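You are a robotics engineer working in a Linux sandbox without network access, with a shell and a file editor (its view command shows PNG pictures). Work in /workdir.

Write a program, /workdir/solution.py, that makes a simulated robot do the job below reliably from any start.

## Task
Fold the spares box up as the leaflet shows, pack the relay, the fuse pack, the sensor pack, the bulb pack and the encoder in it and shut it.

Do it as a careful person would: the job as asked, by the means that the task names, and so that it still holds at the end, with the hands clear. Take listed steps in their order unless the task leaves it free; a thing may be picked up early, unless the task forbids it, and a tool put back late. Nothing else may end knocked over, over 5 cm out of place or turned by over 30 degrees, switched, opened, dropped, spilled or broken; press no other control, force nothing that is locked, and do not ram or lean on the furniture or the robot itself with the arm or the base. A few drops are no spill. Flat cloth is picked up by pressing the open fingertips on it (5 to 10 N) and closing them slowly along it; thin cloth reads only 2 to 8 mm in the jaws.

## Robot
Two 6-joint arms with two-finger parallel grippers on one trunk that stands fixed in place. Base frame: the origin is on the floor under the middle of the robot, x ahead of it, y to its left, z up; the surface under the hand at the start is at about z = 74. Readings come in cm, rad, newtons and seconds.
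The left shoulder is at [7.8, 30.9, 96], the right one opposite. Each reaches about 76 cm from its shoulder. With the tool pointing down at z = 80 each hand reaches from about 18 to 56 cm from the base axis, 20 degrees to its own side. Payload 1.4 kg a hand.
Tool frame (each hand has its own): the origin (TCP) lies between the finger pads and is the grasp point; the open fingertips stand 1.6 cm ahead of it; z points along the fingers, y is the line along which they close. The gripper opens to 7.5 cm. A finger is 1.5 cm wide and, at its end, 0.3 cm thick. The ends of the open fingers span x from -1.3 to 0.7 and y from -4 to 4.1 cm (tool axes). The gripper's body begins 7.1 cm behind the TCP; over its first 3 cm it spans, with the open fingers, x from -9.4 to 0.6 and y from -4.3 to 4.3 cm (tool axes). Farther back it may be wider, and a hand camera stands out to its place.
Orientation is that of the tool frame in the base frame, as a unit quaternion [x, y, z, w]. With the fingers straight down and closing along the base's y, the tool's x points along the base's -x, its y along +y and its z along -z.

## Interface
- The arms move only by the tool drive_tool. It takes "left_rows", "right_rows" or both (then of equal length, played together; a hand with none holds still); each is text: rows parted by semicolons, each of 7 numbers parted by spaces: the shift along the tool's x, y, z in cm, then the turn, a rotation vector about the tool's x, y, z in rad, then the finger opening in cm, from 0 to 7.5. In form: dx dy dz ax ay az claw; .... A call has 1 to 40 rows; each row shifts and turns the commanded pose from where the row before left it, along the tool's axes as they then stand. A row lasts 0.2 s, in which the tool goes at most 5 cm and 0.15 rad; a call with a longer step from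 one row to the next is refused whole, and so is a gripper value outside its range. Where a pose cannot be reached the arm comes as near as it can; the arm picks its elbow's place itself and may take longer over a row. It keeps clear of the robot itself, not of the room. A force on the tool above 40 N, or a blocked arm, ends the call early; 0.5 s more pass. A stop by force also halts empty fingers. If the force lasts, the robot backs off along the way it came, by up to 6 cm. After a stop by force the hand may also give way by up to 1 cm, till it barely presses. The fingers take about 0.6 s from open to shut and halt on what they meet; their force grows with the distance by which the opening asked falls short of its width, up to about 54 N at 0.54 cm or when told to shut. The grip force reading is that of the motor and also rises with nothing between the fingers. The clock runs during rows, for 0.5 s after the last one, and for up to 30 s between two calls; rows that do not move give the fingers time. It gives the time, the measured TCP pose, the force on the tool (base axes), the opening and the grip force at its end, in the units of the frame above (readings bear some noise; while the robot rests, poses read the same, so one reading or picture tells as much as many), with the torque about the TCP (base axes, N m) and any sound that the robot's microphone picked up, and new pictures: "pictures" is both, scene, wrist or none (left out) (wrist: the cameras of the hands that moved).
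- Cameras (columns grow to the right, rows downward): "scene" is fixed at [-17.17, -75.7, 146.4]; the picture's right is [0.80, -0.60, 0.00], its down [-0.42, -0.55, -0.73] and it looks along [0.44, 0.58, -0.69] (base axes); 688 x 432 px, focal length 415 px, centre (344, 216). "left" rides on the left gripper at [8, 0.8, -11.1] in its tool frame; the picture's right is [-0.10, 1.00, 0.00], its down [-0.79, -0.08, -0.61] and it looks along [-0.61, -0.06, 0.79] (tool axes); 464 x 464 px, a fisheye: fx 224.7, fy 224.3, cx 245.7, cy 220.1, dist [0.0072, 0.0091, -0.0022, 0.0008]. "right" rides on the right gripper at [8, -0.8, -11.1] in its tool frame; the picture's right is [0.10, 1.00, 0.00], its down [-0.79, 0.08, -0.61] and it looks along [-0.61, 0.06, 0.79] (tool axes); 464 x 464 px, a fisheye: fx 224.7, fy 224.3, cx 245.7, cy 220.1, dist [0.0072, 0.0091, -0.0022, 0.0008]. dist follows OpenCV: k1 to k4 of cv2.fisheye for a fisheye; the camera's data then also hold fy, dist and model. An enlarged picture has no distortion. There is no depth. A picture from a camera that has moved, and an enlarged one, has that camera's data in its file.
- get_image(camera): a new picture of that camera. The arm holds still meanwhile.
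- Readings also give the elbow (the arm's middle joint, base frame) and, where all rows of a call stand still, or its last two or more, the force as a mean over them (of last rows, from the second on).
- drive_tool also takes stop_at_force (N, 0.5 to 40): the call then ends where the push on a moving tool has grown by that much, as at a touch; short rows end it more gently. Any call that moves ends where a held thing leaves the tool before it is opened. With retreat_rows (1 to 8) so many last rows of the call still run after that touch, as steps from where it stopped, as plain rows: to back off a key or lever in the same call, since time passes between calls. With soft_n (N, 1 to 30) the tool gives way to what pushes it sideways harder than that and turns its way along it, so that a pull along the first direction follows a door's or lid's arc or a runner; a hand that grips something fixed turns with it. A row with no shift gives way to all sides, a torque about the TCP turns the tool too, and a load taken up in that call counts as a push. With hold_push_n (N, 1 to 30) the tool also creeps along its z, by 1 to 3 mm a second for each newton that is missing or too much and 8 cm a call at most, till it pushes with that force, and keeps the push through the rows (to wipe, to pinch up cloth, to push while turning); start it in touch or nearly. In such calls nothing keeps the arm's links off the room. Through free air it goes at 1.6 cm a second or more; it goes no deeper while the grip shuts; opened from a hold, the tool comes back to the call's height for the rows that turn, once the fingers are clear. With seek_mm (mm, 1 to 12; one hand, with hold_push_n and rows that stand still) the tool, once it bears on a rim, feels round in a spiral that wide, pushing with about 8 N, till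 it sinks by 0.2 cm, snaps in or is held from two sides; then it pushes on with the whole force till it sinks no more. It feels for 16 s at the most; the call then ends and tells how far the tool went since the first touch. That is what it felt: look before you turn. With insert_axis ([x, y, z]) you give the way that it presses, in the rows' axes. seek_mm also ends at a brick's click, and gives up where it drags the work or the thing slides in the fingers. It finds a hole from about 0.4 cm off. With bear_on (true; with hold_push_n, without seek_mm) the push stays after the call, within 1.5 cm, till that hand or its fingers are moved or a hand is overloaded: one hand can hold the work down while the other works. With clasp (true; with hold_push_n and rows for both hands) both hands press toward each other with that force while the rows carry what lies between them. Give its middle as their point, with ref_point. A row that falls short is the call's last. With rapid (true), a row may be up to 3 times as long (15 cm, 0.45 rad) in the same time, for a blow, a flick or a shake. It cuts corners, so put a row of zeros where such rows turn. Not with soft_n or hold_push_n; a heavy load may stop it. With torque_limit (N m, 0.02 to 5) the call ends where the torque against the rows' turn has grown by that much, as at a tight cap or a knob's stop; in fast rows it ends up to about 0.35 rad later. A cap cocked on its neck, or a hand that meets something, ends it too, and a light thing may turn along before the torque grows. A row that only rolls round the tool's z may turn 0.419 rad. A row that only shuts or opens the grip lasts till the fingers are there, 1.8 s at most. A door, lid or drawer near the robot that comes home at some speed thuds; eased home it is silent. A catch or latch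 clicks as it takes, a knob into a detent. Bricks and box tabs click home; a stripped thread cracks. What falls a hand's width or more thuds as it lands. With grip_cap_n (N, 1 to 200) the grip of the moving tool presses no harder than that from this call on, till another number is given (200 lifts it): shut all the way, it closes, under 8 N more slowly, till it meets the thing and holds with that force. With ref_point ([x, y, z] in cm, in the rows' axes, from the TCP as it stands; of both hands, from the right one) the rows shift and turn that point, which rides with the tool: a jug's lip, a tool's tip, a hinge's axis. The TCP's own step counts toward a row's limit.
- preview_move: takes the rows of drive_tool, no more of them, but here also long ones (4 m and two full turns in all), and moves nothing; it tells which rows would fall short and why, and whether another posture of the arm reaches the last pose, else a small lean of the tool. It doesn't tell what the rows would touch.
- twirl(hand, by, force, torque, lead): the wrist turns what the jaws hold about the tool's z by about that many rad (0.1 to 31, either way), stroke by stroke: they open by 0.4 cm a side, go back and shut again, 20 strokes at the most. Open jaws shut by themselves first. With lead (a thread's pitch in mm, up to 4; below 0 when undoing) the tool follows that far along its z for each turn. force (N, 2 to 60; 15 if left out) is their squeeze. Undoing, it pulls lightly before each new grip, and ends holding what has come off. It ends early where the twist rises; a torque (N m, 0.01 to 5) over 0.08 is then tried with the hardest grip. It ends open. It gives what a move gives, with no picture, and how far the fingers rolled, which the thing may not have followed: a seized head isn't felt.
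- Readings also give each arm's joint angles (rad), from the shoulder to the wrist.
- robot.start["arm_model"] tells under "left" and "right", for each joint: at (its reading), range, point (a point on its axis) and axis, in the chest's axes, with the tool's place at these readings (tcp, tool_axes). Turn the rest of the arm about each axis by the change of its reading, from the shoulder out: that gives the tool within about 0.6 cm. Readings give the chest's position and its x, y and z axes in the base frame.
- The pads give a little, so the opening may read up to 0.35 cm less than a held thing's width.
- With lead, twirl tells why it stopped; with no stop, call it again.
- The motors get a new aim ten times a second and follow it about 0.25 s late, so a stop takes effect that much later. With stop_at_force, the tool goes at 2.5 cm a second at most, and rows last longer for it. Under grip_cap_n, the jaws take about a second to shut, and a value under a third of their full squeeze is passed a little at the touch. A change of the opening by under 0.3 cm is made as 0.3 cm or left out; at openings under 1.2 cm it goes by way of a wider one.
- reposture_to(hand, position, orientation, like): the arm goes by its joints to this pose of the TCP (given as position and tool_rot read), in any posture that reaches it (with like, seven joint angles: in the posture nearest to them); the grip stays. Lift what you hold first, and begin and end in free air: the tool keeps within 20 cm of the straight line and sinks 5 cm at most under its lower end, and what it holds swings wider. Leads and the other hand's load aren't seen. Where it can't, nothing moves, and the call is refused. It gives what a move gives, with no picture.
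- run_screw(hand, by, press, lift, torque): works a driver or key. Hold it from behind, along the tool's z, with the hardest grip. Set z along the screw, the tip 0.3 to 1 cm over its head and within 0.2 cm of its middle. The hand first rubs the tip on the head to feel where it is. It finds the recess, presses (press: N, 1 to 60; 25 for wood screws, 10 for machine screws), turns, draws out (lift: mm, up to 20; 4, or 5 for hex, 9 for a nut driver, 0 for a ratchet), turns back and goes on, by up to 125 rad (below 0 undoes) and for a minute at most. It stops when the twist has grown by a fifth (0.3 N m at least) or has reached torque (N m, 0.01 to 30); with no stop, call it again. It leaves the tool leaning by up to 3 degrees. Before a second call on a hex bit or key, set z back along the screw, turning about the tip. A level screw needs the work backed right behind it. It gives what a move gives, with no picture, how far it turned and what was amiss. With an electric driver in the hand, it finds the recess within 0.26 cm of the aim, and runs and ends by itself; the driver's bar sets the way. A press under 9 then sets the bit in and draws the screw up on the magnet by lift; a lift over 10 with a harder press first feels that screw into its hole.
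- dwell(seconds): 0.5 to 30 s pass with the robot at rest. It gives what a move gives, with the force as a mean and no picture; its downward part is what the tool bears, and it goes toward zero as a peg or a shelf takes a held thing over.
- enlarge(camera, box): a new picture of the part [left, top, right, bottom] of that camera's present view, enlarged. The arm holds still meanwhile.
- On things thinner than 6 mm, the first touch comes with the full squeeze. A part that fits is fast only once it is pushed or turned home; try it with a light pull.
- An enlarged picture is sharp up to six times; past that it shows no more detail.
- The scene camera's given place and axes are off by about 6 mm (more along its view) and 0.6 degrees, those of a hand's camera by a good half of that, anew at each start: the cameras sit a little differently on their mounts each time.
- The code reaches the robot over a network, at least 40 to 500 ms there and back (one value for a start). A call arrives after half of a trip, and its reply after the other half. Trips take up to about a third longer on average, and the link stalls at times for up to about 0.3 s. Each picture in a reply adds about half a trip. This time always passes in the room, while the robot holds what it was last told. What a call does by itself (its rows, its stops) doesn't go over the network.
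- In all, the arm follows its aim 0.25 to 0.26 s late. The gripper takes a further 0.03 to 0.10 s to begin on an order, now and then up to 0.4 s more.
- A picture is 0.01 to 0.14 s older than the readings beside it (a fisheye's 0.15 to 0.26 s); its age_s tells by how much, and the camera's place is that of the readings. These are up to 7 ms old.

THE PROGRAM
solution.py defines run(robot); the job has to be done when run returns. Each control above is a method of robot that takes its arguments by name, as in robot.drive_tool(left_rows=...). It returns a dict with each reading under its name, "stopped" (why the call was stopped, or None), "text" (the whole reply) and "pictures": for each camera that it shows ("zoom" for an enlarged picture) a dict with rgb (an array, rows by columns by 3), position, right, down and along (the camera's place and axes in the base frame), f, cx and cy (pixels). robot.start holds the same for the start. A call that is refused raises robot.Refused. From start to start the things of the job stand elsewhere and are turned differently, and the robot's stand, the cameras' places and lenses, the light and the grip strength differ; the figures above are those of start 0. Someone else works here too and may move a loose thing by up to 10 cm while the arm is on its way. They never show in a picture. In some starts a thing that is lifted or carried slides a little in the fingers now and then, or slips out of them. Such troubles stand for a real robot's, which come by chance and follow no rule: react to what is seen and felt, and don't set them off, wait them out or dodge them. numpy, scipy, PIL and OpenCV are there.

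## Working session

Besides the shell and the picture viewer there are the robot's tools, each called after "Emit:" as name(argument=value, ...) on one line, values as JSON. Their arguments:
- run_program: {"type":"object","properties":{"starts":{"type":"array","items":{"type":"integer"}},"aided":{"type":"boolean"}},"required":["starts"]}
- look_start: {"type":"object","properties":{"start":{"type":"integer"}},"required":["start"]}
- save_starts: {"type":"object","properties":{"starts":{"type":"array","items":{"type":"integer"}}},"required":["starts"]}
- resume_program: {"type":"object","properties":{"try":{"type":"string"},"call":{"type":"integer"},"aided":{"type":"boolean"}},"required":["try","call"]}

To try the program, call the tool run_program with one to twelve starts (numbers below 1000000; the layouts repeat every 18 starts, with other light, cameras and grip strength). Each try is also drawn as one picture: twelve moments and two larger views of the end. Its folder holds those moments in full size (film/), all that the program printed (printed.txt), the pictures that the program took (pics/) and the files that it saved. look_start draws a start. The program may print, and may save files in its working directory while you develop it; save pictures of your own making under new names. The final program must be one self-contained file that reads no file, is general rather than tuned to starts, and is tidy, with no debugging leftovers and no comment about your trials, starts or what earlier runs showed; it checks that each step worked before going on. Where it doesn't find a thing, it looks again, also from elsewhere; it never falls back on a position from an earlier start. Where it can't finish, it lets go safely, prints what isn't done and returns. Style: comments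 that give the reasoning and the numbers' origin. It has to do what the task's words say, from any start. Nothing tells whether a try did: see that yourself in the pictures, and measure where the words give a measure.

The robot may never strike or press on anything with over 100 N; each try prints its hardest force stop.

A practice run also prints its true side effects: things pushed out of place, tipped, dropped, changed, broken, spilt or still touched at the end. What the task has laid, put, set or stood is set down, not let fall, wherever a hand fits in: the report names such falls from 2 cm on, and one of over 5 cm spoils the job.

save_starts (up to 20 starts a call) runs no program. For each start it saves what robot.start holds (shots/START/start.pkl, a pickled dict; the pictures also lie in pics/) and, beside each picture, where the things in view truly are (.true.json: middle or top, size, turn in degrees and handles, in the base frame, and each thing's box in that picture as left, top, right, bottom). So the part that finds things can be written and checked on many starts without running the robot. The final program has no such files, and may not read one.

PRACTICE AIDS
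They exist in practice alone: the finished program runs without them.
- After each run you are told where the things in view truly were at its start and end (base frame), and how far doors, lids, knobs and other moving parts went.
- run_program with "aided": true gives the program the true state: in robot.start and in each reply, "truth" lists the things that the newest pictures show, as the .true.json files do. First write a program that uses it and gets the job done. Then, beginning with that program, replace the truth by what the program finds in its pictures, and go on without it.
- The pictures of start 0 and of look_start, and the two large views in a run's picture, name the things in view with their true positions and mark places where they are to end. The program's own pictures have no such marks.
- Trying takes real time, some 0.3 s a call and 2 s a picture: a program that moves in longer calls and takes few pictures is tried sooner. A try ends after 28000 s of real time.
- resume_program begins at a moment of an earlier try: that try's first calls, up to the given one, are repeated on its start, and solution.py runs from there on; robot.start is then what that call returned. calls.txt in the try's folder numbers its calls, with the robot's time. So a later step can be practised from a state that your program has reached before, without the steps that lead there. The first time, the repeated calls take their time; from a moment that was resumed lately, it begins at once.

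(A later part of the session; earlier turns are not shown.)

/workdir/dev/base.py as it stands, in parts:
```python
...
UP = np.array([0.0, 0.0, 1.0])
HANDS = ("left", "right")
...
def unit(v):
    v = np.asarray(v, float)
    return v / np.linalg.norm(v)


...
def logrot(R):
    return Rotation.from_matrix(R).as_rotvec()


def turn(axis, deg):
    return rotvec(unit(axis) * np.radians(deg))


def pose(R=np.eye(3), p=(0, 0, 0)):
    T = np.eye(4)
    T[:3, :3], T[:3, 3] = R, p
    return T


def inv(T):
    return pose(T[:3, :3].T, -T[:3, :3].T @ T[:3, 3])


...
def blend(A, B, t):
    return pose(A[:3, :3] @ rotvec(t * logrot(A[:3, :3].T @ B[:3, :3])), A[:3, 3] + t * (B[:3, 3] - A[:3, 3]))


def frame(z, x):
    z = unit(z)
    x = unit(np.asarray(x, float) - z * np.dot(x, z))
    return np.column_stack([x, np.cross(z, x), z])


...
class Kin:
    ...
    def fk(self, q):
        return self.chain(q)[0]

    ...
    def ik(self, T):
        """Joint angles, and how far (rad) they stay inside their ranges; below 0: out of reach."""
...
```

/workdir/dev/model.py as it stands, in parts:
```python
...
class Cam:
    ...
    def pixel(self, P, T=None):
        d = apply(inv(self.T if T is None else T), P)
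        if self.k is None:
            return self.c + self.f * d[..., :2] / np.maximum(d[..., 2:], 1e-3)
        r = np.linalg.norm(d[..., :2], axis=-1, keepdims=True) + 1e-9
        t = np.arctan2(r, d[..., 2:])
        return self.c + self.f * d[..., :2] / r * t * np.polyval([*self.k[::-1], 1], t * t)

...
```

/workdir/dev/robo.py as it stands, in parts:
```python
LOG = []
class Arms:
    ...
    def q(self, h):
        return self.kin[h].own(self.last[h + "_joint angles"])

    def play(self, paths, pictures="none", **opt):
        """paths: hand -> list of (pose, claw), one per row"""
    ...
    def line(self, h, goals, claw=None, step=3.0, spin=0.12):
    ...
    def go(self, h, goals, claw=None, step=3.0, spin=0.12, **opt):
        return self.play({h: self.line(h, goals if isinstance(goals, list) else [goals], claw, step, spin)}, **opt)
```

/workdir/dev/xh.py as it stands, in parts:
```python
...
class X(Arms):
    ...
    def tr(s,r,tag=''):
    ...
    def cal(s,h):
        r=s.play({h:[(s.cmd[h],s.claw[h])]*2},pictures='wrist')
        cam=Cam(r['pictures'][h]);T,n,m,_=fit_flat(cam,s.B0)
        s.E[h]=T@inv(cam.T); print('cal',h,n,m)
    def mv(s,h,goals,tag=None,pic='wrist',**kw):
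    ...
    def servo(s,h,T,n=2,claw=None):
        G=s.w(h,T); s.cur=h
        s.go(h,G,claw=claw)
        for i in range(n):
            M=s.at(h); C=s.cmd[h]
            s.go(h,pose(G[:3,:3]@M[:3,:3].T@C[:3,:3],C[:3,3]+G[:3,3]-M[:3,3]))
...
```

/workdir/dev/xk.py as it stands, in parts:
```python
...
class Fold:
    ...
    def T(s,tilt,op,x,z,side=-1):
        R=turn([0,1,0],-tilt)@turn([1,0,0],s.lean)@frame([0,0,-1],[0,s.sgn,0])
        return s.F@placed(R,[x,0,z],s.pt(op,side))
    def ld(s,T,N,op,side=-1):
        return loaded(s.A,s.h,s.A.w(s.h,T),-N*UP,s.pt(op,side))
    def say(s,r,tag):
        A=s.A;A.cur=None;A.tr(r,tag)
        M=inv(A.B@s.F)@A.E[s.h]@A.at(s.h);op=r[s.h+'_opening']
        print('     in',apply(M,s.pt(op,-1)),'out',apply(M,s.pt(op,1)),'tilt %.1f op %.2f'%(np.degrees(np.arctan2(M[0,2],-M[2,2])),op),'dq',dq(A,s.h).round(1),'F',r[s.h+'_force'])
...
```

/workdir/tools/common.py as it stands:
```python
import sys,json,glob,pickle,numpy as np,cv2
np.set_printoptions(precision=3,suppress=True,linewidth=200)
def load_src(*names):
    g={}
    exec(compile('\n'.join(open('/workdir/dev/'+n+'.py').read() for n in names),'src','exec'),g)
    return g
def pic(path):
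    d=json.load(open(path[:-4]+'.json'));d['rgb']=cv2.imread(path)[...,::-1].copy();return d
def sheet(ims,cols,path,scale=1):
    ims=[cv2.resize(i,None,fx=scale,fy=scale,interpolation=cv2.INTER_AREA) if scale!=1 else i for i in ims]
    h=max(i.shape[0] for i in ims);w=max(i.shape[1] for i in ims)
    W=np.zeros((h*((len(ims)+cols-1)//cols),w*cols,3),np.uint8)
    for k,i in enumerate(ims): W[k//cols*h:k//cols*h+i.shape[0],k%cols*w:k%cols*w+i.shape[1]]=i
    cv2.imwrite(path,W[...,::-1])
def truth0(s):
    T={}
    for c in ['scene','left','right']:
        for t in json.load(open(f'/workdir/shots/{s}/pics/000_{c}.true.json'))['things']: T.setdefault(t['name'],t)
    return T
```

Emit:
resume_program(try="012_start6", call=52, aided=true)

```text
start 6: the program crashed; ended at 151 s after 41 calls; force stops 3, the hardest at 48 N; side effects: spares is still touched; picture: runs/013_start6/film.png
truly, at the start (base frame, cm): spares box middle [41.3, -9.2, 74.1], turned -175.0 degrees; relay middle [25.2, 11.3, 75.1], turned -124.0 degrees; spares box inside top [41.4, -9.4, 74.3], turned -175.0 degrees; fuse pack middle [32.4, 21.8, 74.9], turned -107.0 degrees; sensor pack middle [41.8, 17.6, 75.1], turned -118.0 degrees; bulb pack middle [64.5, 19.7, 75.0], turned 35.0 degrees; encoder middle [33.7, 14.4, 75.2], turned -2.0 degrees; spares box right side middle [29.3, -10.2, 74.1], turned to 0.0 degrees (shut 90.0, open 0.0); processor fan middle [30.1, 31.0, 74.7], turned -90.0 degrees; processor middle [41.1, 28.2, 76.0], turned -90.0 degrees; spares box right back ear middle [30.2, -20.7, 74.1], turned to 0.0 degrees (shut 90.0, open 0.0); spares box right front ear middle [28.4, 0.5, 74.1], turned to -0.0 degrees (shut 90.0, open 0.0);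 spares box back wall middle [42.2, -19.7, 74.1], turned to -0.0 degrees (shut 90.0, open 0.0); red memory module middle [40.4, 39.2, 76.4], turned -90.0 degrees; coin cell middle [47.1, 28.2, 76.0], turned -90.0 degrees; spares box front wall middle [40.4, 1.3, 74.1], turned to -0.0 degrees (shut 90.0, open 0.0)
truly, at the end (base frame, cm): spares box middle [48.9, -8.3, 74.1], turned -176.0 degrees; relay middle [25.2, 11.3, 75.1], turned -124.0 degrees; spares box inside top [48.9, -8.5, 74.3], turned -176.0 degrees; fuse pack middle [32.4, 21.8, 74.9], turned -107.0 degrees; sensor pack middle [41.8, 17.6, 75.1], turned -118.0 degrees; bulb pack middle [64.5, 19.7, 75.0], turned 35.0 degrees; encoder middle [33.7, 14.4, 75.2], turned -2.0 degrees; spares box right side middle [38.1, -9.1, 76.2], turned to 60.0 degrees (shut 90.0, open 0.0); spares box right back ear middle [38.8, -19.6, 76.2], turned to 0.1 degrees (shut 90.0, open 0.0); spares box right front ear middle [37.4, 1.7, 76.2], turned to -0.0 degrees (shut 90.0, open 0.0); spares box back wall middle [49.6, -18.9, 74.2], turned to 0.0 degrees (shut 90.0, open 0.0); spares box front wall middle [48.2, 2.2, 74.2], turned to 0.5 degrees (shut 90.0, open 0.0); spares box wall top middle [48.0, 4.9, 74.2], turned to -0.1 degrees (shut 90.0, open 0.0); spares box right lid wing middle [39.3, -30.0, 74.2], turned to 0.1 degrees (shut 90.0, open 0.0); spares box inner wall middle [47.8, 7.6, 74.2], turned to -0.0 degrees (shut 90.0, open 0.0); processor fan middle [30.1, 31.0, 74.7], turned -90.0 degrees
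truly, parts that move: spares box right side turns from 90 (shut) to 0 (open) degrees: 0 at the start, 0 to 120.4 on the way, 60 at the end; spares box right back ear turns from 90 (shut) to 0 (open) degrees: 0 at the start, 0 to 0.1 on the way, 0.1 at the end; spares box right front ear turns from 90 (shut) to 0 (open) degrees: -0 at the start, -0 to -0 on the way, -0 at the end; spares box back wall turns from 90 (shut) to 0 (open) degrees: -0 at the start, -0.2 to 1 on the way, 0 at the end; spares box front wall turns from 90 (shut) to 0 (open) degrees: -0 at the start, -0 to 0.6 on the way, 0.5 at the end; spares box right lid wing turns from 90 (shut) to 0 (open) degrees: 0 at the start, 0 to 0.1 on the way, 0.1 at the end; spares box wall top turns from 90 (shut) to 0 (open) degrees: -0 at the start, -0.1 to -0 on the way, -0.1 at the end; spares box inner wall turns from 90 (shut) to 0 (open) degrees: 0 at the start, 0 to 0 on the way, -0 at the end
asured one
127 gripped r0 2.2 {'b': (45.0, -8.7, -176), 'sideR': 51.7} 
     in [1.17 0.06 2.27] out [1.33 0.06 2.15] tilt -36.6 op 0.20 dq [ 0.1  0.4 -0.1  1.   1.3 -0.2] F [-2.1, -0.8, 2.0]
130 bent110 {'b': (45.1, -8.8, -176, 74.2, 1), 'sideR': 106.9, 'back': 0.7} 
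     in [-0.34  0.25  1.95] out [-0.15  0.25  2.02] tilt 19.1 op 0.20 dq [-0.2  1.5 -0.7 -1.   1.5 -0.7] F [-9.6, -4.2, 4.2]
0   released {'b': (46.4, -8.8, -176), 'sideR': 51.4} 
STOPPED stopped in row 2 (right hand): the force on the tool passed its limit at 40 N (the readings are from after the stop); the commanded pose is now the measured one
141 gripped r0 1.5 {'b': (46.3, -8.6, -175), 'sideR': 52.9} 
     in [0.65 0.06 1.43] out [0.81 0.06 1.32] tilt -35.3 op 0.20 dq [-0.   0.4 -0.2  0.   0.4 -0.2] F [-1.1, -2.6, 2.4]
unreach right [ 30.19  71.87  48.56  88.51  14.99 -66.89] -0.008968502549828061
unreach right [ 29.5   81.28  32.18 100.16  16.4  -68.73] -0.21218797161183578
145 bent130 {'b': (48.8, -8.2, -177, 74.3, 1), 'sideR': 119.5, 'back': 1.0} 
     in [-0.07  0.24  0.69] out [0.1  0.23 0.8 ] tilt 31.6 op 0.20 dq [ -0.7   9.7 -13.7   9.7   2.5  -4.3] F [-18.1, -8.2, 7.0]
unreachable right [ 0.51  1.4   0.39  1.94  0.28 -1.2 ] -0.4086251196207409
0   released {'b': (50.2, -8.0, -178), 'sideR': 63.5} 
STOPPED stopped in row 3 (right hand): the force on the tool passed its limit at 48 N (the readings are from after the stop); the commanded pose is now the measured one
Traceback (most recent call last):
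  File "solution.py", line 438, in run
    for top in (90,110,130,145): f.grab(top)
                                 ~~~~~~^^^^^
  File "solution.py", line 420, in grab
    s.say(A.play({h:[(A.w(h,at(a0,r0,op*t,sh*t)),op*t) for t in np.linspace(1,0,8)]+[(A.w(h,at(a0,r0)),0)]*2},pictures='wrist'),'gripped r0 %.1f'%r0)
          ~~~~~~^^^^^^^^^^^^^^^^^^^^^^^^^^^^^^^^^^^^^^^^^^^^^^^^^^^^^^^^^^^^^^^^^^^^^^^^^^^^^^^^^^^^^^^^^^^^^^^^^^^^^^^^^^^^^^^
  File "solution.py", line 157, in play
    r = self.robot.drive_tool(**args, **opt)
Refused: row 1 steps farther than a row can; nothing moved
```

```bash
cd /workdir && head -24 runs/013_start6/printed.txt | cut -c1-220; ls runs/013_start6/pics/*.png
```

```text
['stopped', 'text', 'time_s', 'left_position', 'left_tool_rot', 'left_force', 'left_mean force', 'left_wrist_torque', 'left_opening', 'left_gripper_force', 'left_joint angles', 'left_elbow', 'right_position', 'right_tool
91 start {'b': (43.6, -8.8, -177), 'sideR': 29.4} 
0  {'b': (43.6, -8.8, -177), 'sideR': 29.4} 
cal right 123 0.23242783577637732
99 down {'b': (43.6, -8.8, -177), 'sideR': 29.4} 
     in [-1.77  0.11 -0.01] out [5.71 0.1  0.12] tilt 1.0 op 7.49 dq [-0.   7.   3.2  0.1  7.7  0.4] F [-1.8, -1.0, 28.4]
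100 close {'b': (43.5, -8.8, -177), 'sideR': 36.4} 
     in [-2.12  0.13  0.04] out [4.41 0.11 0.09] tilt 0.4 op 6.53 dq [-0.4  7.   3.1 -0.5  7.8 -0.1] F [-2.5, -1.8, 27.7]
102 close {'b': (43.5, -8.8, -177), 'sideR': 56.2} 
     in [-2.08  0.2   0.09] out [3.17 0.19 0.12] tilt 0.3 op 5.25 dq [-0.8  7.1  2.8 -1.2  7.8 -0.4] F [-3.9, 2.0, 28.2]
103 close {'b': (43.5, -8.8, -177), 'sideR': 83.2} 
     in [-2.22  0.04  0.08] out [0.82 0.04 0.04] tilt -0.6 op 3.04 dq [-0.7  6.7  3.4 -1.6  7.7 -0.2] F [-4.4, 0.4, 27.2]
106 up {'b': (42.9, -9.1, -176), 'sideR': 39.1} r tip[10.45  1.71  7.24] F[ 0. -1. -3.] op7.49
114 gripped r0 2.2 {'b': (43.3, -8.7, -175), 'sideR': 51.4} 
     in [1.25 0.14 2.3 ] out [1.41 0.14 2.19] tilt -36.5 op 0.20 dq [-0.1  0.5 -0.3  0.8  1.3 -0. ] F [-0.9, -1.4, 3.2]
116 bent90 {'b': (43.3, -8.8, -175, 74.2, 1), 'sideR': 86.6, 'back': 0.6} 
     in [0.19 0.22 2.28] out [0.39 0.21 2.28] tilt -1.3 op 0.20 dq [-0.4  1.4 -0.2  0.5  2.3 -0.1] F [-5.0, -3.0, 4.2]
0   released {'b': (44.6, -8.8, -176), 'sideR': 38.9} 
STOPPED stopped in row 2 (right hand): the force on the tool passed its limit at 40 N (the readings are from after the stop); the commanded pose is now the measured one
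127 gripped r0 2.2 {'b': (45.0, -8.7, -176), 'sideR': 51.7} 
     in [1.17 0.06 2.27] out [1.33 0.06 2.15] tilt -36.6 op 0.20 dq [ 0.1  0.4 -0.1  1.   1.3 -0.2] F [-2.1, -0.8, 2.0]
130 bent110 {'b': (45.1, -8.8, -176, 74.2, 1), 'sideR': 106.9, 'back': 0.7} 
     in [-0.34  0.25  1.95] out [-0.15  0.25  2.02] tilt 19.1 op 0.20 dq [-0.2  1.5 -0.7 -1.   1.5 -0.7] F [-9.6, -4.2, 4.2]
0   released {'b': (46.4, -8.8, -176), 'sideR': 51.4} 
runs/013_start6/pics/069_right.png
runs/013_start6/pics/071_right.png
runs/013_start6/pics/076_right.png
runs/013_start6/pics/077_right.png
runs/013_start6/pics/079_right.png
runs/013_start6/pics/081_right.png
runs/013_start6/pics/086_right.png
runs/013_start6/pics/088_right.png
runs/013_start6/pics/091_right.png
runs/013_start6/pics/096_right.png
runs/013_start6/pics/097_right.png
runs/013_start6/pics/101_right.png
runs/013_start6/pics/106_right.png
runs/013_start6/pics/107_right.png
runs/013_start6/pics/111_right.png
```

```bash
cd /workdir && cat >> dev/xk.py <<'EOF'
    def sweep(s,top,r=2.5,hold=0,N=25,dmax=5.6,gap=.6):
        A,h=s.A,s.h;A.B0=A.B.copy();th0=A.ang[s.name]
        d=min(dmax,7.5-max(0,s.L*np.cos(np.radians(th0)))-gap)
        A.mv(h,s.T(-2,7.5,-d,6.5),claw=7.5,grip_cap_n=200)
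        A.servo(h,s.T(-2,7.5,-d,1),1)
        s.say(A.go(h,s.ld(s.T(-1,7.5,-d,-.4),N,7.5),step=.7),'down d=%.1f'%d)
        key=[(0,o) for o in np.arange(7.5,d+.9,-.5)]
        for a in np.linspace(80,top,int((top-80)/8)+2):
            rr=np.interp(a,[80,130],[1.0,r]);a=np.radians(a)
            E=np.array([rr*np.cos(a)+.3*np.sin(a)+d,rr*np.sin(a)-.3*np.cos(a)-.15])
            key.append((np.degrees(np.arctan2(E[1],E[0])),np.linalg.norm(E)))
        rows=[(s.ld(s.T(t,o,-d,-.4),N,o),o) for t,o in key]
        fine=lambda rows:A.line(h,rows,step=1,spin=.06)
        n=len(rows)-4
        s.say(A.play({h:fine(rows[:n])},grip_cap_n=15,pictures='wrist'),'mid')
        s.say(A.play({h:fine(rows[n:])},pictures='wrist'),'sweep%d %s'%(top,np.round(key[-1],1)))
        if hold: A.robot.dwell(seconds=hold)
        A.play({h:fine(rows[::-1])},grip_cap_n=200)
        A.mv(h,s.T(0,7.5,-d,8))
        A.tr(A.robot.get_image(camera=h),'  released')
EOF
cat > dev/e6.py <<'EOF'

def run(robot):
    A=X(robot);h='right';A.tr(robot.get_image(camera=h));A.B0=A.B.copy()
    f=Fold(A,h,'sideR',2,4.83,1)
    A.mv(h,f.T(-6,7.5,-2,7),claw=7.5);A.cal(h)
    f.sweep(115,r=1.6)
    f.sweep(140,r=2.2)
    f.sweep(170,r=2.2)
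    f.sweep(180,r=2.5)
    f.sweep(180,r=2.5,hold=25)
    A.tr(robot.dwell(seconds=25));A.tr(robot.get_image(camera='right'),'later')
    pickle.dump(LOG,open('log.pkl','wb'))
EOF
./build.sh dev/base.py dev/robo.py dev/model.py dev/flat.py dev/xh.py dev/xk.py dev/e6.py
```

```text
(no output)
```

Emit:
resume_program(try="012_start6", call=52, aided=true)

```text
start 6: the program ran to its end; ended at 236 s after 53 calls; force stops 0; side effects: none; picture: runs/014_start6/film.png
truly, at the start (base frame, cm): spares box middle [41.3, -9.2, 74.1], turned -175.0 degrees; relay middle [25.2, 11.3, 75.1], turned -124.0 degrees; spares box inside top [41.4, -9.4, 74.3], turned -175.0 degrees; fuse pack middle [32.4, 21.8, 74.9], turned -107.0 degrees; sensor pack middle [41.8, 17.6, 75.1], turned -118.0 degrees; bulb pack middle [64.5, 19.7, 75.0], turned 35.0 degrees; encoder middle [33.7, 14.4, 75.2], turned -2.0 degrees; spares box right side middle [29.3, -10.2, 74.1], turned to 0.0 degrees (shut 90.0, open 0.0); processor fan middle [30.1, 31.0, 74.7], turned -90.0 degrees; processor middle [41.1, 28.2, 76.0], turned -90.0 degrees; spares box right back ear middle [30.2, -20.7, 74.1], turned to 0.0 degrees (shut 90.0, open 0.0); spares box right front ear middle [28.4, 0.5, 74.1], turned to -0.0 degrees (shut 90.0, open 0.0); spares box back wall middle [42.2, -19.7, 74.1], turned to -0.0 degrees (shut 90.0, open 0.0); red memory module middle [40.4, 39.2, 76.4], turned -90.0 degrees; coin cell middle [47.1, 28.2, 76.0], turned -90.0 degrees; spares box front wall middle [40.4, 1.3, 74.1], turned to -0.0 degrees (shut 90.0, open 0.0)
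truly, at the end (base frame, cm): spares box middle [42.3, -9.5, 74.1], turned -175.0 degrees; relay middle [25.2, 11.3, 75.1], turned -124.0 degrees; spares box inside top [42.3, -9.7, 74.3], turned -175.0 degrees; fuse pack middle [32.4, 21.8, 74.9], turned -107.0 degrees; sensor pack middle [41.8, 17.6, 75.1], turned -118.0 degrees; bulb pack middle [64.5, 19.7, 75.0], turned 35.0 degrees; encoder middle [33.7, 14.4, 75.2], turned -2.0 degrees; spares box right side middle [32.4, -10.3, 76.5], turned to 81.8 degrees (shut 90.0, open 0.0); spares box right back ear middle [33.1, -20.8, 76.5], turned to -1.1 degrees (shut 90.0, open 0.0); spares box right front ear middle [31.4, 0.4, 76.5], turned to -1.1 degrees (shut 90.0, open 0.0); spares box back wall middle [43.2, -20.1, 74.2], turned to 0.1 degrees (shut 90.0, open 0.0); spares box front wall middle [41.5, 1.0, 74.2], turned to 0.3 degrees (shut 90.0, open 0.0); spares box wall top middle [41.3, 3.8, 74.2], turned to -0.1 degrees (shut 90.0, open 0.0); spares box inner wall middle [41.0, 6.4, 74.2], turned to -0.0 degrees (shut 90.0, open 0.0); spares box right lid wing middle [33.0, -31.3, 74.2], turned to 0.1 degrees (shut 90.0, open 0.0); processor fan middle [30.1, 31.0, 74.7], turned -90.0 degrees
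truly, parts that move: spares box right side turns from 90 (shut) to 0 (open) degrees: 0 at the start, 0 to 139.8 on the way, 81.8 at the end; spares box right back ear turns from 90 (shut) to 0 (open) degrees: 0 at the start, -9.2 to 0.1 on the way, -1.1 at the end; spares box right front ear turns from 90 (shut) to 0 (open) degrees: -0 at the start, -9.2 to -0 on the way, -1.1 at the end; spares box back wall turns from 90 (shut) to 0 (open) degrees: -0 at the start, -0 to 0.2 on the way, 0.1 at the end; spares box front wall turns from 90 (shut) to 0 (open) degrees: -0 at the start, -0 to 0.3 on the way, 0.3 at the end; spares box right lid wing turns from 90 (shut) to 0 (open) degrees: 0.1 at the start, 0.1 to 0.1 on the way, 0.1 at the end; spares box wall top turns from 90 (shut) to 0 (open) degrees: -0 at the start, -0.1 to -0 on the way, -0.1 at the end; spares box inner wall turns from 90 (shut) to 0 (open) degrees: -0 at the start, -0 to -0 on the way, -0 at the end
 
     in [-3.91 -0.02  0.03] out [-1.15 -0.09  1.57] tilt 29.2 op 3.17 dq [ -0.3   6.6   2.2 -16.2   0.9  -3.1] F [-4.0, -1.3, 26.0]
0   released {'b': (42.7, -9.4, -176), 'sideR': 66.8} 
134 down d=5.0 {'b': (42.7, -9.4, -176), 'sideR': 66.8} 
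     in [-4.23  0.29 -0.06] out [3.26 0.31 0.03] tilt 0.6 op 7.49 dq [0.  7.1 3.1 0.7 8.2 0.8] F [-0.3, -0.2, 29.2]
138 mid {'b': (42.6, -9.3, -176), 'sideR': 133.6} 
     in [-4.94  0.23  0.08] out [-1.34  0.23  1.65] tilt 23.6 op 3.93 dq [ -0.2   6.5   3.1 -13.2   2.3  -2.3] F [1.8, 3.2, 26.7]
140 sweep170 [10.4  2.9] {'b': (42.6, -9.4, -176), 'sideR': 137.1, 'bearR': -6.0, 'fearR': -6.0} 
     in [-3.17  0.19  0.18] out [-0.37  0.17  0.95] tilt 15.4 op 2.90 dq [  0.1   6.4   3.3 -10.    1.3  -0.7] F [4.1, 2.7, 27.1]
0   released {'b': (42.5, -9.4, -176), 'sideR': 77.0, 'bearR': -0.6, 'fearR': -0.6} 
152 down d=5.6 {'b': (42.5, -9.4, -176), 'sideR': 77.0, 'bearR': -0.6, 'fearR': -0.6} 
     in [-4.76  0.3  -0.14] out [ 2.73  0.29 -0.04] tilt 0.8 op 7.49 dq [-0.1  7.1  3.3  0.8  8.2  0.4] F [-1.1, 1.4, 27.9]
156 mid {'b': (42.5, -9.4, -176), 'sideR': 138.1, 'bearR': -6.6, 'fearR': -6.6} 
     in [-5.16  0.1   0.06] out [-1.46  0.1   1.63] tilt 23.1 op 4.03 dq [ -0.    6.    3.9 -13.4   1.8  -1.5] F [3.7, 1.8, 25.6]
158 sweep180 [2.8 3.1] {'b': (42.5, -9.4, -176), 'sideR': 136.5, 'bearR': -5.6, 'fearR': -5.6} 
     in [-3.06  0.24  0.18] out [0.09 0.2  0.73] tilt 9.8 op 3.20 dq [ 0.3  6.8  4.  -7.9  1.8 -0.1] F [3.8, 1.9, 30.2]
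0   released {'b': (42.4, -9.5, -176), 'sideR': 80.1, 'bearR': -1.1, 'fearR': -1.1} 
171 down d=5.6 {'b': (42.4, -9.5, -176), 'sideR': 80.1, 'bearR': -1.1, 'fearR': -1.1} 
     in [-4.8   0.37 -0.15] out [ 2.69  0.34 -0.04] tilt 0.8 op 7.49 dq [0.1 7.  3.3 0.7 8.2 0.4] F [-3.7, -1.7, 28.0]
176 mid {'b': (42.3, -9.5, -176), 'sideR': 139.8, 'bearR': -9.2, 'fearR': -9.2} 
     in [-5.17  0.35  0.1 ] out [-1.58  0.35  1.61] tilt 22.7 op 3.89 dq [  0.2   6.5   3.1 -12.9   2.   -1.5] F [5.5, 3.6, 26.1]
178 sweep180 [2.8 3.1] {'b': (42.3, -9.5, -176), 'sideR': 136.6, 'bearR': -6.4, 'fearR': -6.4} 
     in [-3.21  0.42  0.21] out [-0.03  0.38  0.76] tilt 9.8 op 3.23 dq [ 0.5  6.8  3.8 -7.9  1.8  0.1] F [3.3, 2.2, 30.0]
0   released {'b': (42.3, -9.5, -175), 'sideR': 81.8, 'bearR': -1.1, 'fearR': -1.1} 
236  {'b': (42.3, -9.5, -175), 'sideR': 81.8, 'bearR': -1.1, 'fearR': -1.1} r tip[8.01 1.93 7.24] F[ 2.  2. -2.] op7.49
0 later {'b': (42.3, -9.5, -175), 'sideR': 81.8, 'bearR': -1.1, 'fearR': -1.1}
```

```bash
cd /workdir && tail -n +4 runs/014_start6/printed.txt | head -22 | cut -c1-220
```

```text
cal right 127 0.19291697760241822
100 down d=2.7 {'b': (43.7, -8.9, -177), 'sideR': 27.1} 
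     in [-1.8   0.11 -0.06] out [5.69 0.12 0.05] tilt 0.8 op 7.49 dq [-0.1  6.9  3.2 -0.   8.1  0.6] F [-1.7, -3.1, 27.5]
103 mid {'b': (43.7, -8.9, -177), 'sideR': 72.3} 
     in [-2.52  0.06  0.19] out [2.49 0.03 1.85] tilt 18.3 op 5.28 dq [ -0.9   7.1   2.5 -11.4   2.9  -2.3] F [-0.7, -1.9, 30.7]
105 sweep115 [28.1  2.7] {'b': (43.7, -8.9, -177), 'sideR': 111.9} 
     in [-2.5   0.08  0.07] out [-0.12  0.06  1.29] tilt 27.3 op 2.67 dq [ -0.5   7.3   1.3 -15.    1.5  -3.5] F [-6.5, -2.8, 26.8]
0   released {'b': (43.2, -9.1, -177), 'sideR': 56.1} 
116 down d=4.2 {'b': (43.2, -9.1, -177), 'sideR': 56.1} 
     in [-3.29  0.25 -0.13] out [4.17 0.24 0.01] tilt 1.0 op 7.46 dq [-0.1  6.8  3.5 -0.1  7.9  0.4] F [-2.6, -0.8, 28.8]
120 mid {'b': (43.2, -9.1, -176), 'sideR': 107.6} 
     in [-3.85 -0.03  0.11] out [-0.05 -0.1   1.64] tilt 22.0 op 4.09 dq [ -0.5   7.1   2.1 -11.4   2.6  -2.4] F [-3.6, -0.7, 26.9]
122 sweep140 [28.8  3.1] {'b': (43.2, -9.1, -176), 'sideR': 129.9} 
     in [-3.91 -0.02  0.03] out [-1.15 -0.09  1.57] tilt 29.2 op 3.17 dq [ -0.3   6.6   2.2 -16.2   0.9  -3.1] F [-4.0, -1.3, 26.0]
0   released {'b': (42.7, -9.4, -176), 'sideR': 66.8} 
134 down d=5.0 {'b': (42.7, -9.4, -176), 'sideR': 66.8} 
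     in [-4.23  0.29 -0.06] out [3.26 0.31 0.03] tilt 0.6 op 7.49 dq [0.  7.1 3.1 0.7 8.2 0.8] F [-0.3, -0.2, 29.2]
138 mid {'b': (42.6, -9.3, -176), 'sideR': 133.6} 
     in [-4.94  0.23  0.08] out [-1.34  0.23  1.65] tilt 23.6 op 3.93 dq [ -0.2   6.5   3.1 -13.2   2.3  -2.3] F [1.8, 3.2, 26.7]
140 sweep170 [10.4  2.9] {'b': (42.6, -9.4, -176), 'sideR': 137.1, 'bearR': -6.0, 'fearR': -6.0} 
     in [-3.17  0.19  0.18] out [-0.37  0.17  0.95] tilt 15.4 op 2.90 dq [  0.1   6.4   3.3 -10.    1.3  -0.7] F [4.1, 2.7, 27.1]
0   released {'b': (42.5, -9.4, -176), 'sideR': 77.0, 'bearR': -0.6, 'fearR': -0.6} 
```

```bash
cd /workdir && cat tools/cal2.py; ls runs/014_start6/pics/*.png | tr '\n' ' '; python3 -c "
import sys;sys.path.insert(0,'tools')
from common import *
fs=sorted(glob.glob('runs/014_start6/pics/*right.png'))
f2=sorted(glob.glob('runs/012_start6/pics/*right.png'))
ims=[cv2.imread(f)[...,::-1] for f in [f2[1],f2[3],f2[9],fs[3],fs[4],fs[-1]]]
sheet(ims,3,'pics/a.png')
"
```

```text
from common import *
globals().update(load_src('base','model','flat'))
from scipy.optimize import least_squares
D=pickle.load(open('/tmp/cal.pkl','rb'))
def grav(k,q):
    T,P,A=k.chain(q)
    ms=[(1.0,(P[1]+P[2])/2,2),(0.9,(P[2]+P[3])/2,3),(0.45,(P[3]+P[4])/2,4),(0.9,apply(T,[-4.4,0,-11]),6)]
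    tau=np.zeros(6)
    for m,c,n in ms:
        for j in range(n): tau[j]+=np.cross(c-P[j],[0,0,-9.81*m])@A[j]/100
    return tau
for s in (6,17):
  st=pickle.load(open(f'shots/{s}/start.pkl','rb'))
  for h in HANDS:
    k=Kin(st,h);d=[x for x in D if x[0]==s and x[1]==h]
    for name,use in (('off',[0]),('off+cam',[0,1]),('off+cam+base',[0,1,2]),('off+cam+flex',[0,1,3]),('off+cam+gain',[0,1,4]),('off+cam+play',[0,1,5]),('all',[0,1,2,3])):
        def res(x,prior=True):
            X=np.zeros((6,6));X[use]=x.reshape(-1,6);out=[]
            for _,_,q,C,T,n in d:
                M=inv(k.fk(q))@C
                g=grav(k,q)
                F=pose(rotvec(X[2,3:]),X[2,:3]+k.base)@pose(p=-k.base)@k.fk(q+X[0]+X[3]*g+X[4]*(q-[0,.5,1.6,.7,0,0])+X[5]*np.tanh(g/.1))@M@pose(rotvec(X[1,3:]),X[1,:3])
                tip=apply(inv(M),TIP)
                out.append(np.r_[apply(F,tip)-apply(T,tip),np.degrees(logrot(F[:3,:3].T@T[:3,:3]))*.3])
            out=np.array(out)
            if not prior: return out
            S=np.array([[.05]*6,[.3]*3+[.006]*3,[.3]*3+[.005]*3,[.002,.002,.002,.01,.01,.01],[.02]*6,[.01]*6])
            return np.r_[out.ravel()/.06,x/S[use].ravel()]
        o=least_squares(res,np.zeros(6*len(use)));r=res(o.x,False)
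        print(s,h,name,'rms',np.sqrt((r**2).mean(0)),(o.x.reshape(-1,6)*100).round(1).tolist() if name in('off+cam+flex','off+cam+gain') else '')
runs/014_start6/pics/070_right.png runs/014_start6/pics/072_right.png runs/014_start6/pics/078_right.png runs/014_start6/pics/080_right.png runs/014_start6/pics/084_right.png runs/014_start6/pics/090_right.png runs/014_start6/pics/091_right.png runs/014_start6/pics/095_right.png runs/014_start6/pics/101_right.png runs/014_start6/pics/102_right.png runs/014_start6/pics/106_right.png runs/014_start6/pics/111_right.png runs/014_start6/pics/113_right.png runs/014_start6/pics/117_right.png runs/014_start6/pics/122_right.png runs/014_start6/pics/124_right.png runs/014_start6/pics/129_right.png runs/014_start6/pics/132_right.png 
```

View /workdir/pics/a.png

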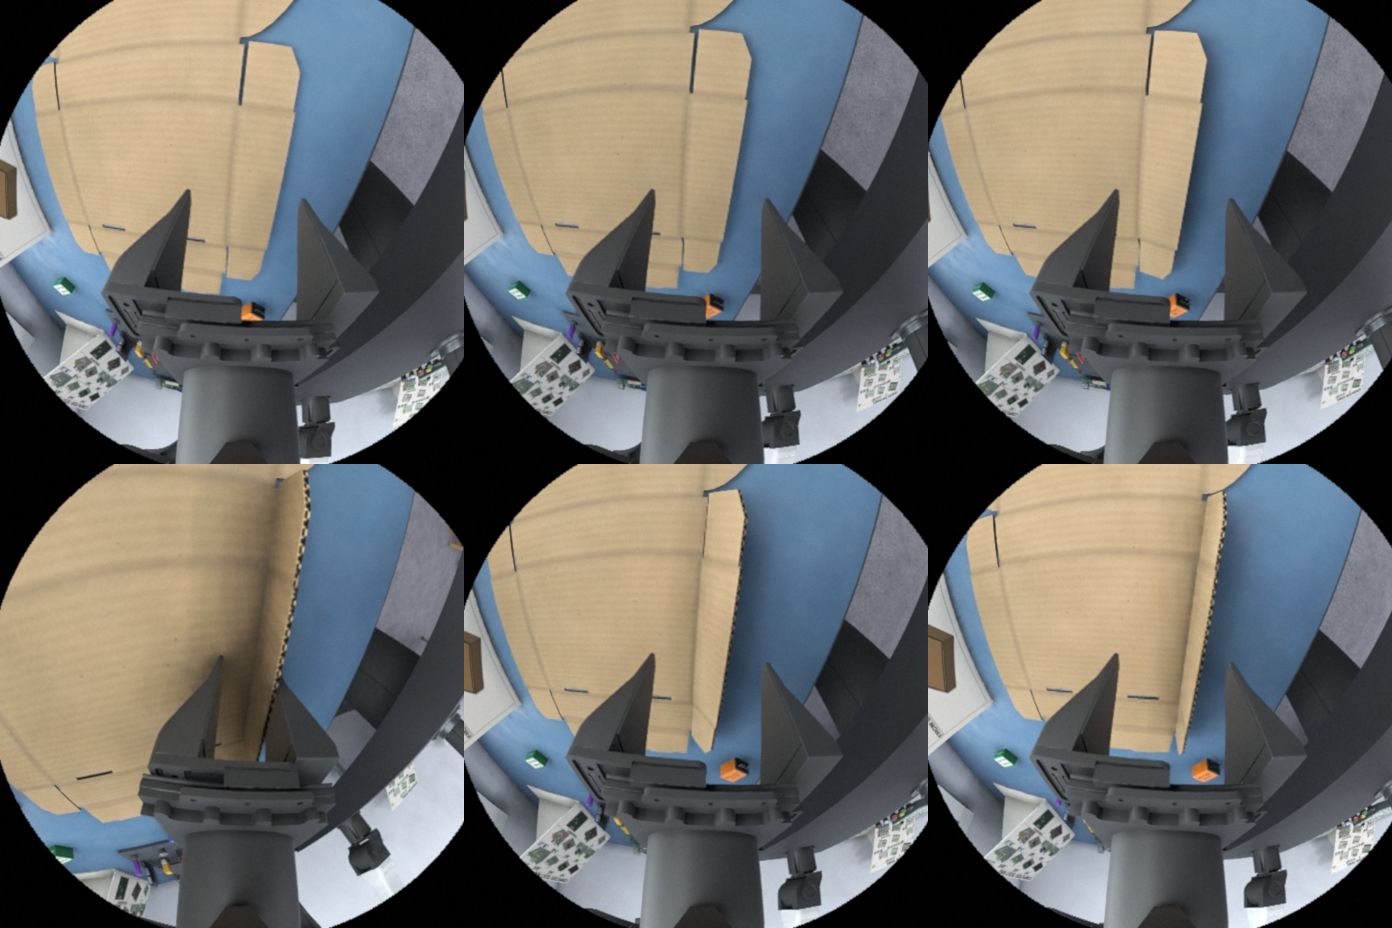

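```bash
cd /workdir && cat > dev/e7.py <<'EOF'

def run(robot):
    A=X(robot);A.B0=np.eye(4)
    sc=Cam(robot.start['pictures']['scene'])
    def zoom(p,half):
        x,y=sc.pixel(np.array(p,float));w=half*sc.f[0]/np.linalg.norm(p-sc.T[:3,3])
        robot.enlarge(camera='scene',box=[int(x-w),int(y-w*.62),int(x+w),int(y+w*.62)])
    out=[]
    P=np.array([42,-28,84.])
    v=P-sc.T[:3,3];v[2]=0;v=unit(v)
    for x in (np.cross(v,UP),-v):
        for sg in (1,-1):
            T=pose(frame(-UP,sg*x),P)
            if A.kin['right'].ik(T)[1]>0: break
        A.go('right',T,claw=7.5);A.go('right',T)
        zoom(P+[0,0,8],24);out.append({h:A.q(h) for h in HANDS})
    # self-collision probes with preview_move
    def rows(h,T):
        D=inv(A.cmd[h])@T
        return " ".join("%.4f" % v for v in (*D[:3, 3], *logrot(D[:3, :3]), 7.5))
    T=pose(frame(-UP,[-1,0,0]),[40,-5,82])
    A.go('right',T)
    for y in (14,10,7,5,3,0):
        r=robot.preview_move(left_rows=rows('left',pose(frame(-UP,[-1,0,0]),[40,y,82])))
        print(y,{k:v for k,v in r.items() if k!='pictures'})
    for x in (26,22,18,14):
        r=robot.preview_move(right_rows=rows('right',pose(frame(-UP,[0,-1,0]),[x,-15,77])))
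        print(x,r['text'])
    pickle.dump(out,open('log.pkl','wb'))
EOF
./build.sh dev/base.py dev/robo.py dev/model.py dev/flat.py dev/xh.py dev/xk.py dev/e7.py
```

```text
(no output)
```

Emit:
run_program(starts=[6], aided=true)

```text
start 6: the program ran to its end; ended at 10 s after 17 calls; force stops 0; side effects: none; picture: runs/015_start6/film.png
truly, at the start (base frame, cm): spares box middle [41.3, -9.2, 74.1], turned -175.0 degrees; relay middle [25.2, 11.3, 75.1], turned -124.0 degrees; spares box inside top [41.4, -9.4, 74.3], turned -175.0 degrees; fuse pack middle [32.4, 21.8, 74.9], turned -107.0 degrees; sensor pack middle [41.8, 17.6, 75.1], turned -118.0 degrees; bulb pack middle [64.5, 19.7, 75.0], turned 35.0 degrees; encoder middle [33.7, 14.4, 75.2], turned -2.0 degrees; spares box right side middle [29.3, -10.2, 74.1], turned to 0.0 degrees (shut 90.0, open 0.0); processor fan middle [30.1, 31.0, 74.7], turned -90.0 degrees; processor middle [41.1, 28.2, 76.0], turned -90.0 degrees; spares box right back ear middle [30.2, -20.7, 74.1], turned to 0.0 degrees (shut 90.0, open 0.0); spares box right front ear middle [28.4, 0.5, 74.1], turned to -0.0 degrees (shut 90.0, open 0.0); spares box back wall middle [42.2, -19.7, 74.1], turned to -0.0 degrees (shut 90.0, open 0.0); red memory module middle [40.4, 39.2, 76.4], turned -90.0 degrees; coin cell middle [47.1, 28.2, 76.0], turned -90.0 degrees; spares box front wall middle [40.4, 1.3, 74.1], turned to -0.0 degrees (shut 90.0, open 0.0)
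truly, at the end (base frame, cm): spares box middle [41.3, -9.2, 74.1], turned -175.0 degrees; relay middle [25.2, 11.3, 75.1], turned -124.0 degrees; spares box inside top [41.4, -9.4, 74.3], turned -175.0 degrees; fuse pack middle [32.4, 21.8, 74.9], turned -107.0 degrees; sensor pack middle [41.8, 17.6, 75.1], turned -118.0 degrees; bulb pack middle [64.5, 19.7, 75.0], turned 35.0 degrees; encoder middle [33.7, 14.4, 75.2], turned -2.0 degrees; spares box front wall middle [40.4, 1.3, 74.1], turned to -0.0 degrees (shut 90.0, open 0.0); spares box wall top middle [40.2, 4.1, 74.1], turned to -0.0 degrees (shut 90.0, open 0.0); spares box right side middle [29.3, -10.2, 74.1], turned to 0.0 degrees (shut 90.0, open 0.0); spares box inner wall middle [40.0, 6.7, 74.1], turned to 0.0 degrees (shut 90.0, open 0.0); spares box right front ear middle [28.4, 0.5, 74.1], turned to -0.0 degrees (shut 90.0, open 0.0); spares box left side middle [53.4, -8.2, 74.1], turned to 0.0 degrees (shut 90.0, open 0.0); spares box back wall middle [42.2, -19.7, 74.1], turned to -0.0 degrees (shut 90.0, open 0.0); spares box left front ear middle [52.4, 2.5, 74.1], turned to -0.0 degrees (shut 90.0, open 0.0); spares box right back ear middle [30.2, -20.7, 74.1], turned to 0.0 degrees (shut 90.0, open 0.0)
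truly, parts that move: spares box right side turns from 90 (shut) to 0 (open) degrees: 0 at the start, 0 to 0 on the way, 0 at the end; spares box right back ear turns from 90 (shut) to 0 (open) degrees: 0 at the start, 0 to 0 on the way, 0 at the end; spares box right front ear turns from 90 (shut) to 0 (open) degrees: -0 at the start, -0 to -0 on the way, -0 at the end; spares box back wall turns from 90 (shut) to 0 (open) degrees: -0 at the start, -0 to -0 on the way, -0 at the end; spares box front wall turns from 90 (shut) to 0 (open) degrees: -0 at the start, -0 to -0 on the way, -0 at the end; spares box lid turns from 90 (shut) to 0 (open) degrees: 0 at the start, 0 to 0 on the way, 0 at the end; spares box right lid wing turns from 90 (shut) to 0 (open) degrees: 0 at the start, 0 to 0 on the way, 0 at the end; spares box lid flap turns from 90 (shut) to 0 (open) degrees: 0 at the start, 0 to 0 on the way, 0 at the end
.0, 'tilt': 0, 'foot_top_z': [74.0, 76.0]}, {'name': 'encoder', 'centre': [33.7, 14.4, 75.2], 'size': [3.8, 3.8, 2.4], 'yaw': -2.0, 'tilt': 0, 'foot_top_z': [74.0, 76.4]}, {'name': 'spares box front wall', 'centre': [40.4, 1.3, 74.1], 'moves': 'turns', 'axis': [1.0, 0.09, 0.0], 'pivot': [40.6, -1.1, 74.1], 'now': -0.0, 'shut_open': [90.0, 0.0]}, {'name': 'spares box wall top', 'centre': [40.2, 4.1, 74.1], 'moves': 'turns', 'axis': [1.0, 0.09, 0.0], 'pivot': [40.2, 3.7, 74.1], 'now': -0.0, 'shut_open': [90.0, 0.0]}, {'name': 'spares box right side', 'centre': [29.3, -10.2, 74.1], 'moves': 'turns', 'axis': [-0.09, 1.0, 0.0], 'pivot': [31.7, -10.0, 74.1], 'now': 0.0, 'shut_open': [90.0, 0.0]}, {'name': 'spares box inner wall', 'centre': [40.0, 6.7, 74.1], 'handles': [[39.8, 8.3, 74.1]], 'moves': 'turns', 'axis': [1.0, 0.09, 0.0], 'pivot': [40.2, 4.4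, 74.1], 'now': 0.0, 'shut_open': [90.0, 0.0]}, {'name': 'spares box right front ear', 'centre': [28.4, 0.5, 74.1], 'handles': [[28.6, 2.8, 74.1]], 'moves': 'turns', 'axis': [1.0, 0.09, 0.0], 'pivot': [28.6, -2.4, 74.1], 'now': -0.0, 'shut_open': [90.0, 0.0]}, {'name': 'spares box left side', 'centre': [53.4, -8.2, 74.1], 'moves': 'turns', 'axis': [0.09, -1.0, 0.0], 'pivot': [51.0, -8.4, 74.1], 'now': 0.0, 'shut_open': [90.0, 0.0]}, {'name': 'spares box back wall', 'centre': [42.2, -19.7, 74.1], 'moves': 'turns', 'axis': [-1.0, -0.09, 0.0], 'pivot': [42.0, -17.3, 74.1], 'now': -0.0, 'shut_open': [90.0, 0.0]}, {'name': 'spares box left front ear', 'centre': [52.4, 2.5, 74.1], 'handles': [[51.3, 4.7, 74.1]], 'moves': 'turns', 'axis': [1.0, 0.09, 0.0], 'pivot': [52.7, -0.4, 74.1], 'now': -0.0, 'shut_open': [90.0, 0.0]}, {'name': 'spares box right back ear', 'centre': [30.2, -20.7, 74.1], 'handles': [[30.8, -22.7, 74.1]], 'moves': 'turns', 'axis': [-1.0, -0.09, 0.0], 'pivot': [29.9, -18.0, 74.1], 'now': 0.0, 'shut_open': [90.0, 0.0]}]}
26 every row is in reach
22 right hand would fall short: row 1 (row 1: the arm would meet the robot's body; short by 0.9 cm and 0.07 rad; no clear posture reaches the last pose from here; it does with the tool turned by [-0.192, 0.192, 0.0] rad about the base axes)
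18 right hand would fall short: row 1 (row 1: the arm would meet the robot's body; short by 5.3 cm and 0.332 rad; no clear posture reaches the last pose from here)
14 right hand would fall short: row 1 (row 1: the arm would meet the robot's body; short by 9.0 cm and 0.506 rad; no clear posture reaches the last pose from here)
```

```bash
cd /workdir && cut -c1-330 runs/015_start6/printed.txt; python3 -c "
import sys;sys.path.insert(0,'tools')
from common import *
fs=sorted(glob.glob('runs/015_start6/pics/*zoom.png'))
ims=[cv2.imread(f)[...,::-1] for f in fs]
sheet(ims,2,'pics/a.png')
"
```

```text
0 start {'b': (41.3, -9.2, -175)} 
14 {'stopped': None, 'text': 'every row is in reach', 'every row is in reach': '', 'truth': [{'name': 'spares box', 'centre': [41.3, -9.2, 74.1], 'size': [19.3, 16.3, 0.3], 'yaw': -175.0, 'tilt': 0, 'foot_top_z': [74.0, 74.3]}, {'name': 'relay', 'centre': [25.2, 11.3, 75.1], 'size': [3.6, 2.8, 2.2], 'yaw': -124.0, 'tilt': 0, 'fo
10 {'stopped': None, 'text': 'every row is in reach', 'every row is in reach': '', 'truth': [{'name': 'spares box', 'centre': [41.3, -9.2, 74.1], 'size': [19.3, 16.3, 0.3], 'yaw': -175.0, 'tilt': 0, 'foot_top_z': [74.0, 74.3]}, {'name': 'relay', 'centre': [25.2, 11.3, 75.1], 'size': [3.6, 2.8, 2.2], 'yaw': -124.0, 'tilt': 0, 'fo
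7 {'stopped': None, 'text': 'left hand would fall short: row 1 (row 1: the arm would meet the other arm; short by 3.1 cm and 0.0 rad; no clear posture reaches the last pose from here; it does with the tool turned by [-0.262, 0.0, 0.0] rad about the base axes)', 'left hand would fall short': 'row 1 (row 1: the arm would meet the 
5 {'stopped': None, 'text': 'left hand would fall short: row 1 (row 1: the arm would meet the other arm; short by 5.0 cm and 0.0 rad; no clear posture reaches the last pose from here; it does with the tool turned by [-0.262, 0.0, 0.0] rad about the base axes)', 'left hand would fall short': 'row 1 (row 1: the arm would meet the 
3 {'stopped': None, 'text': 'left hand would fall short: row 1 (row 1: the arm would meet the other arm; short by 6.9 cm and 0.0 rad; no clear posture reaches the last pose from here; it does with the tool turned by [-0.524, 0.0, 0.0] rad about the base axes)', 'left hand would fall short': 'row 1 (row 1: the arm would meet the 
0 {'stopped': None, 'text': 'left hand would fall short: row 1 (row 1: the arm would meet the other arm; short by 9.5 cm and 0.0 rad; no clear posture reaches the last pose from here)', 'left hand would fall short': 'row 1 (row 1: the arm would meet the other arm; short by 9.5 cm and 0.0 rad; no clear posture reaches the last po
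26 every row is in reach
22 right hand would fall short: row 1 (row 1: the arm would meet the robot's body; short by 0.9 cm and 0.07 rad; no clear posture reaches the last pose from here; it does with the tool turned by [-0.192, 0.192, 0.0] rad about the base axes)
18 right hand would fall short: row 1 (row 1: the arm would meet the robot's body; short by 5.3 cm and 0.332 rad; no clear posture reaches the last pose from here)
14 right hand would fall short: row 1 (row 1: the arm would meet the robot's body; short by 9.0 cm and 0.506 rad; no clear posture reaches the last pose from here)
```

View /workdir/pics/a.png

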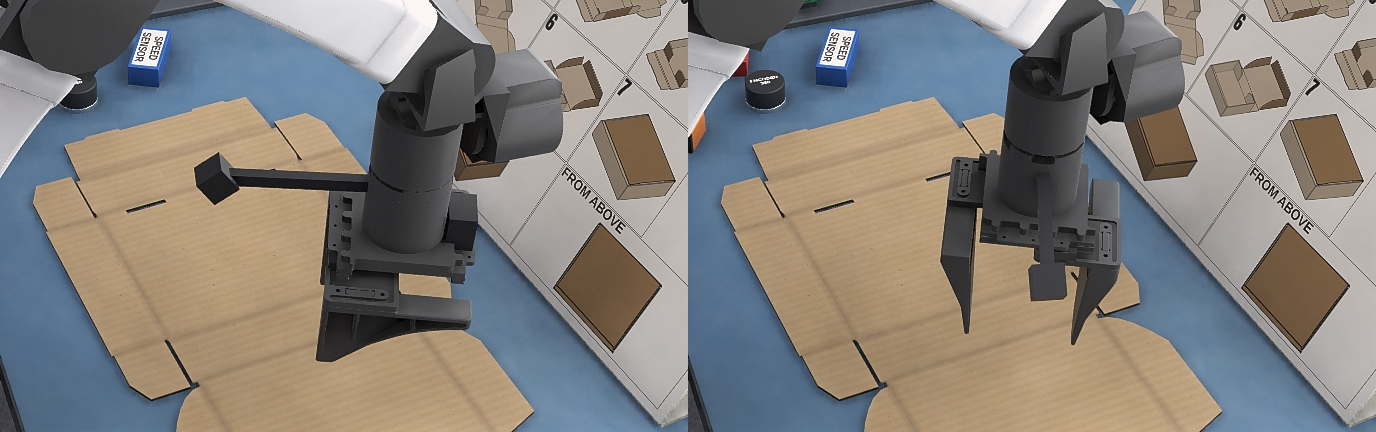

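```bash
cd /workdir && cat > dev/e7.py <<'EOF'

import re
def run(robot):
    A=X(robot);A.B0=np.eye(4);rng=np.random.default_rng(1)
    out=[]
    def rnd(h,p,ml=45):
        k=A.kin[h];r=np.array(p,float)-k.base;r[2]=0;r=unit(r)
        z=turn(r,rng.uniform(-35,35))@turn(np.cross(r,UP),rng.uniform(-10,ml))@-UP
        return frame(z,turn(UP,rng.uniform(-110,110))@-r)
    def probe(h,R,p0,p1):
        T0,T1=pose(R,p0),pose(R,p1)
        if min(A.kin[h].ik(blend(T0,T1,t))[1] for t in (0,.5,1))<0.02: return False
        q0=A.kin[h].ik(A.cmd[h])[0];q1=A.kin[h].ik(T0)[0]
        rows=[];C=A.cmd[h]
        for T in [A.kin[h].fk(q0+(q1-q0)*t) for t in (.33,.66,1)]+[T1]:
            D=inv(C)@T;C=T;rows.append(" ".join("%.4f" % v for v in (*D[:3, 3], *logrot(D[:3, :3]), 7.5)))
        try: t=robot.preview_move(**{h+'_rows':';'.join(rows)})['text']
        except robot.Refused as e: return False
        m=re.search(r'short: row 4 \(row 4: the arm would meet ([^;]*); short by ([\d.]+) cm and ([\d.]+) rad',t)
        if m: out.append((h,m[1],T0,T1,float(m[2]),float(m[3]),{g:A.kin[g].ik(A.cmd[g])[0] for g in HANDS}))
        return True
    for h,s in (('right',-1),('left',1)):
        n=0
        while n<45:
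            p1=np.array([rng.uniform(14,20),s*rng.uniform(0,50),rng.uniform(75,86)])
            n+=probe(h,rnd(h,p1+[10,0,0],35),p1+[22,0,0],p1)
    for i in range(7):
        while True:
            p=np.array([rng.uniform(34,48),rng.uniform(-15,0),rng.uniform(80,84)]);T=pose(rnd('right',p,30),p)
            if A.kin['right'].ik(T)[1]>.1: break
        A.go('right',T);n=0
        for j in range(300):
            p1=p+[rng.uniform(-6,6),0,rng.uniform(-3,6)]
            n+=probe('left',rnd('left',p1+[0,12,0]),p1+[0,30,0],p1)
            if n>=16: break
    print(len(out))
    pickle.dump(out,open('log.pkl','wb'))
EOF
./build.sh dev/base.py dev/robo.py dev/model.py dev/flat.py dev/xh.py dev/xk.py dev/e7.py
```

```text
(no output)
```

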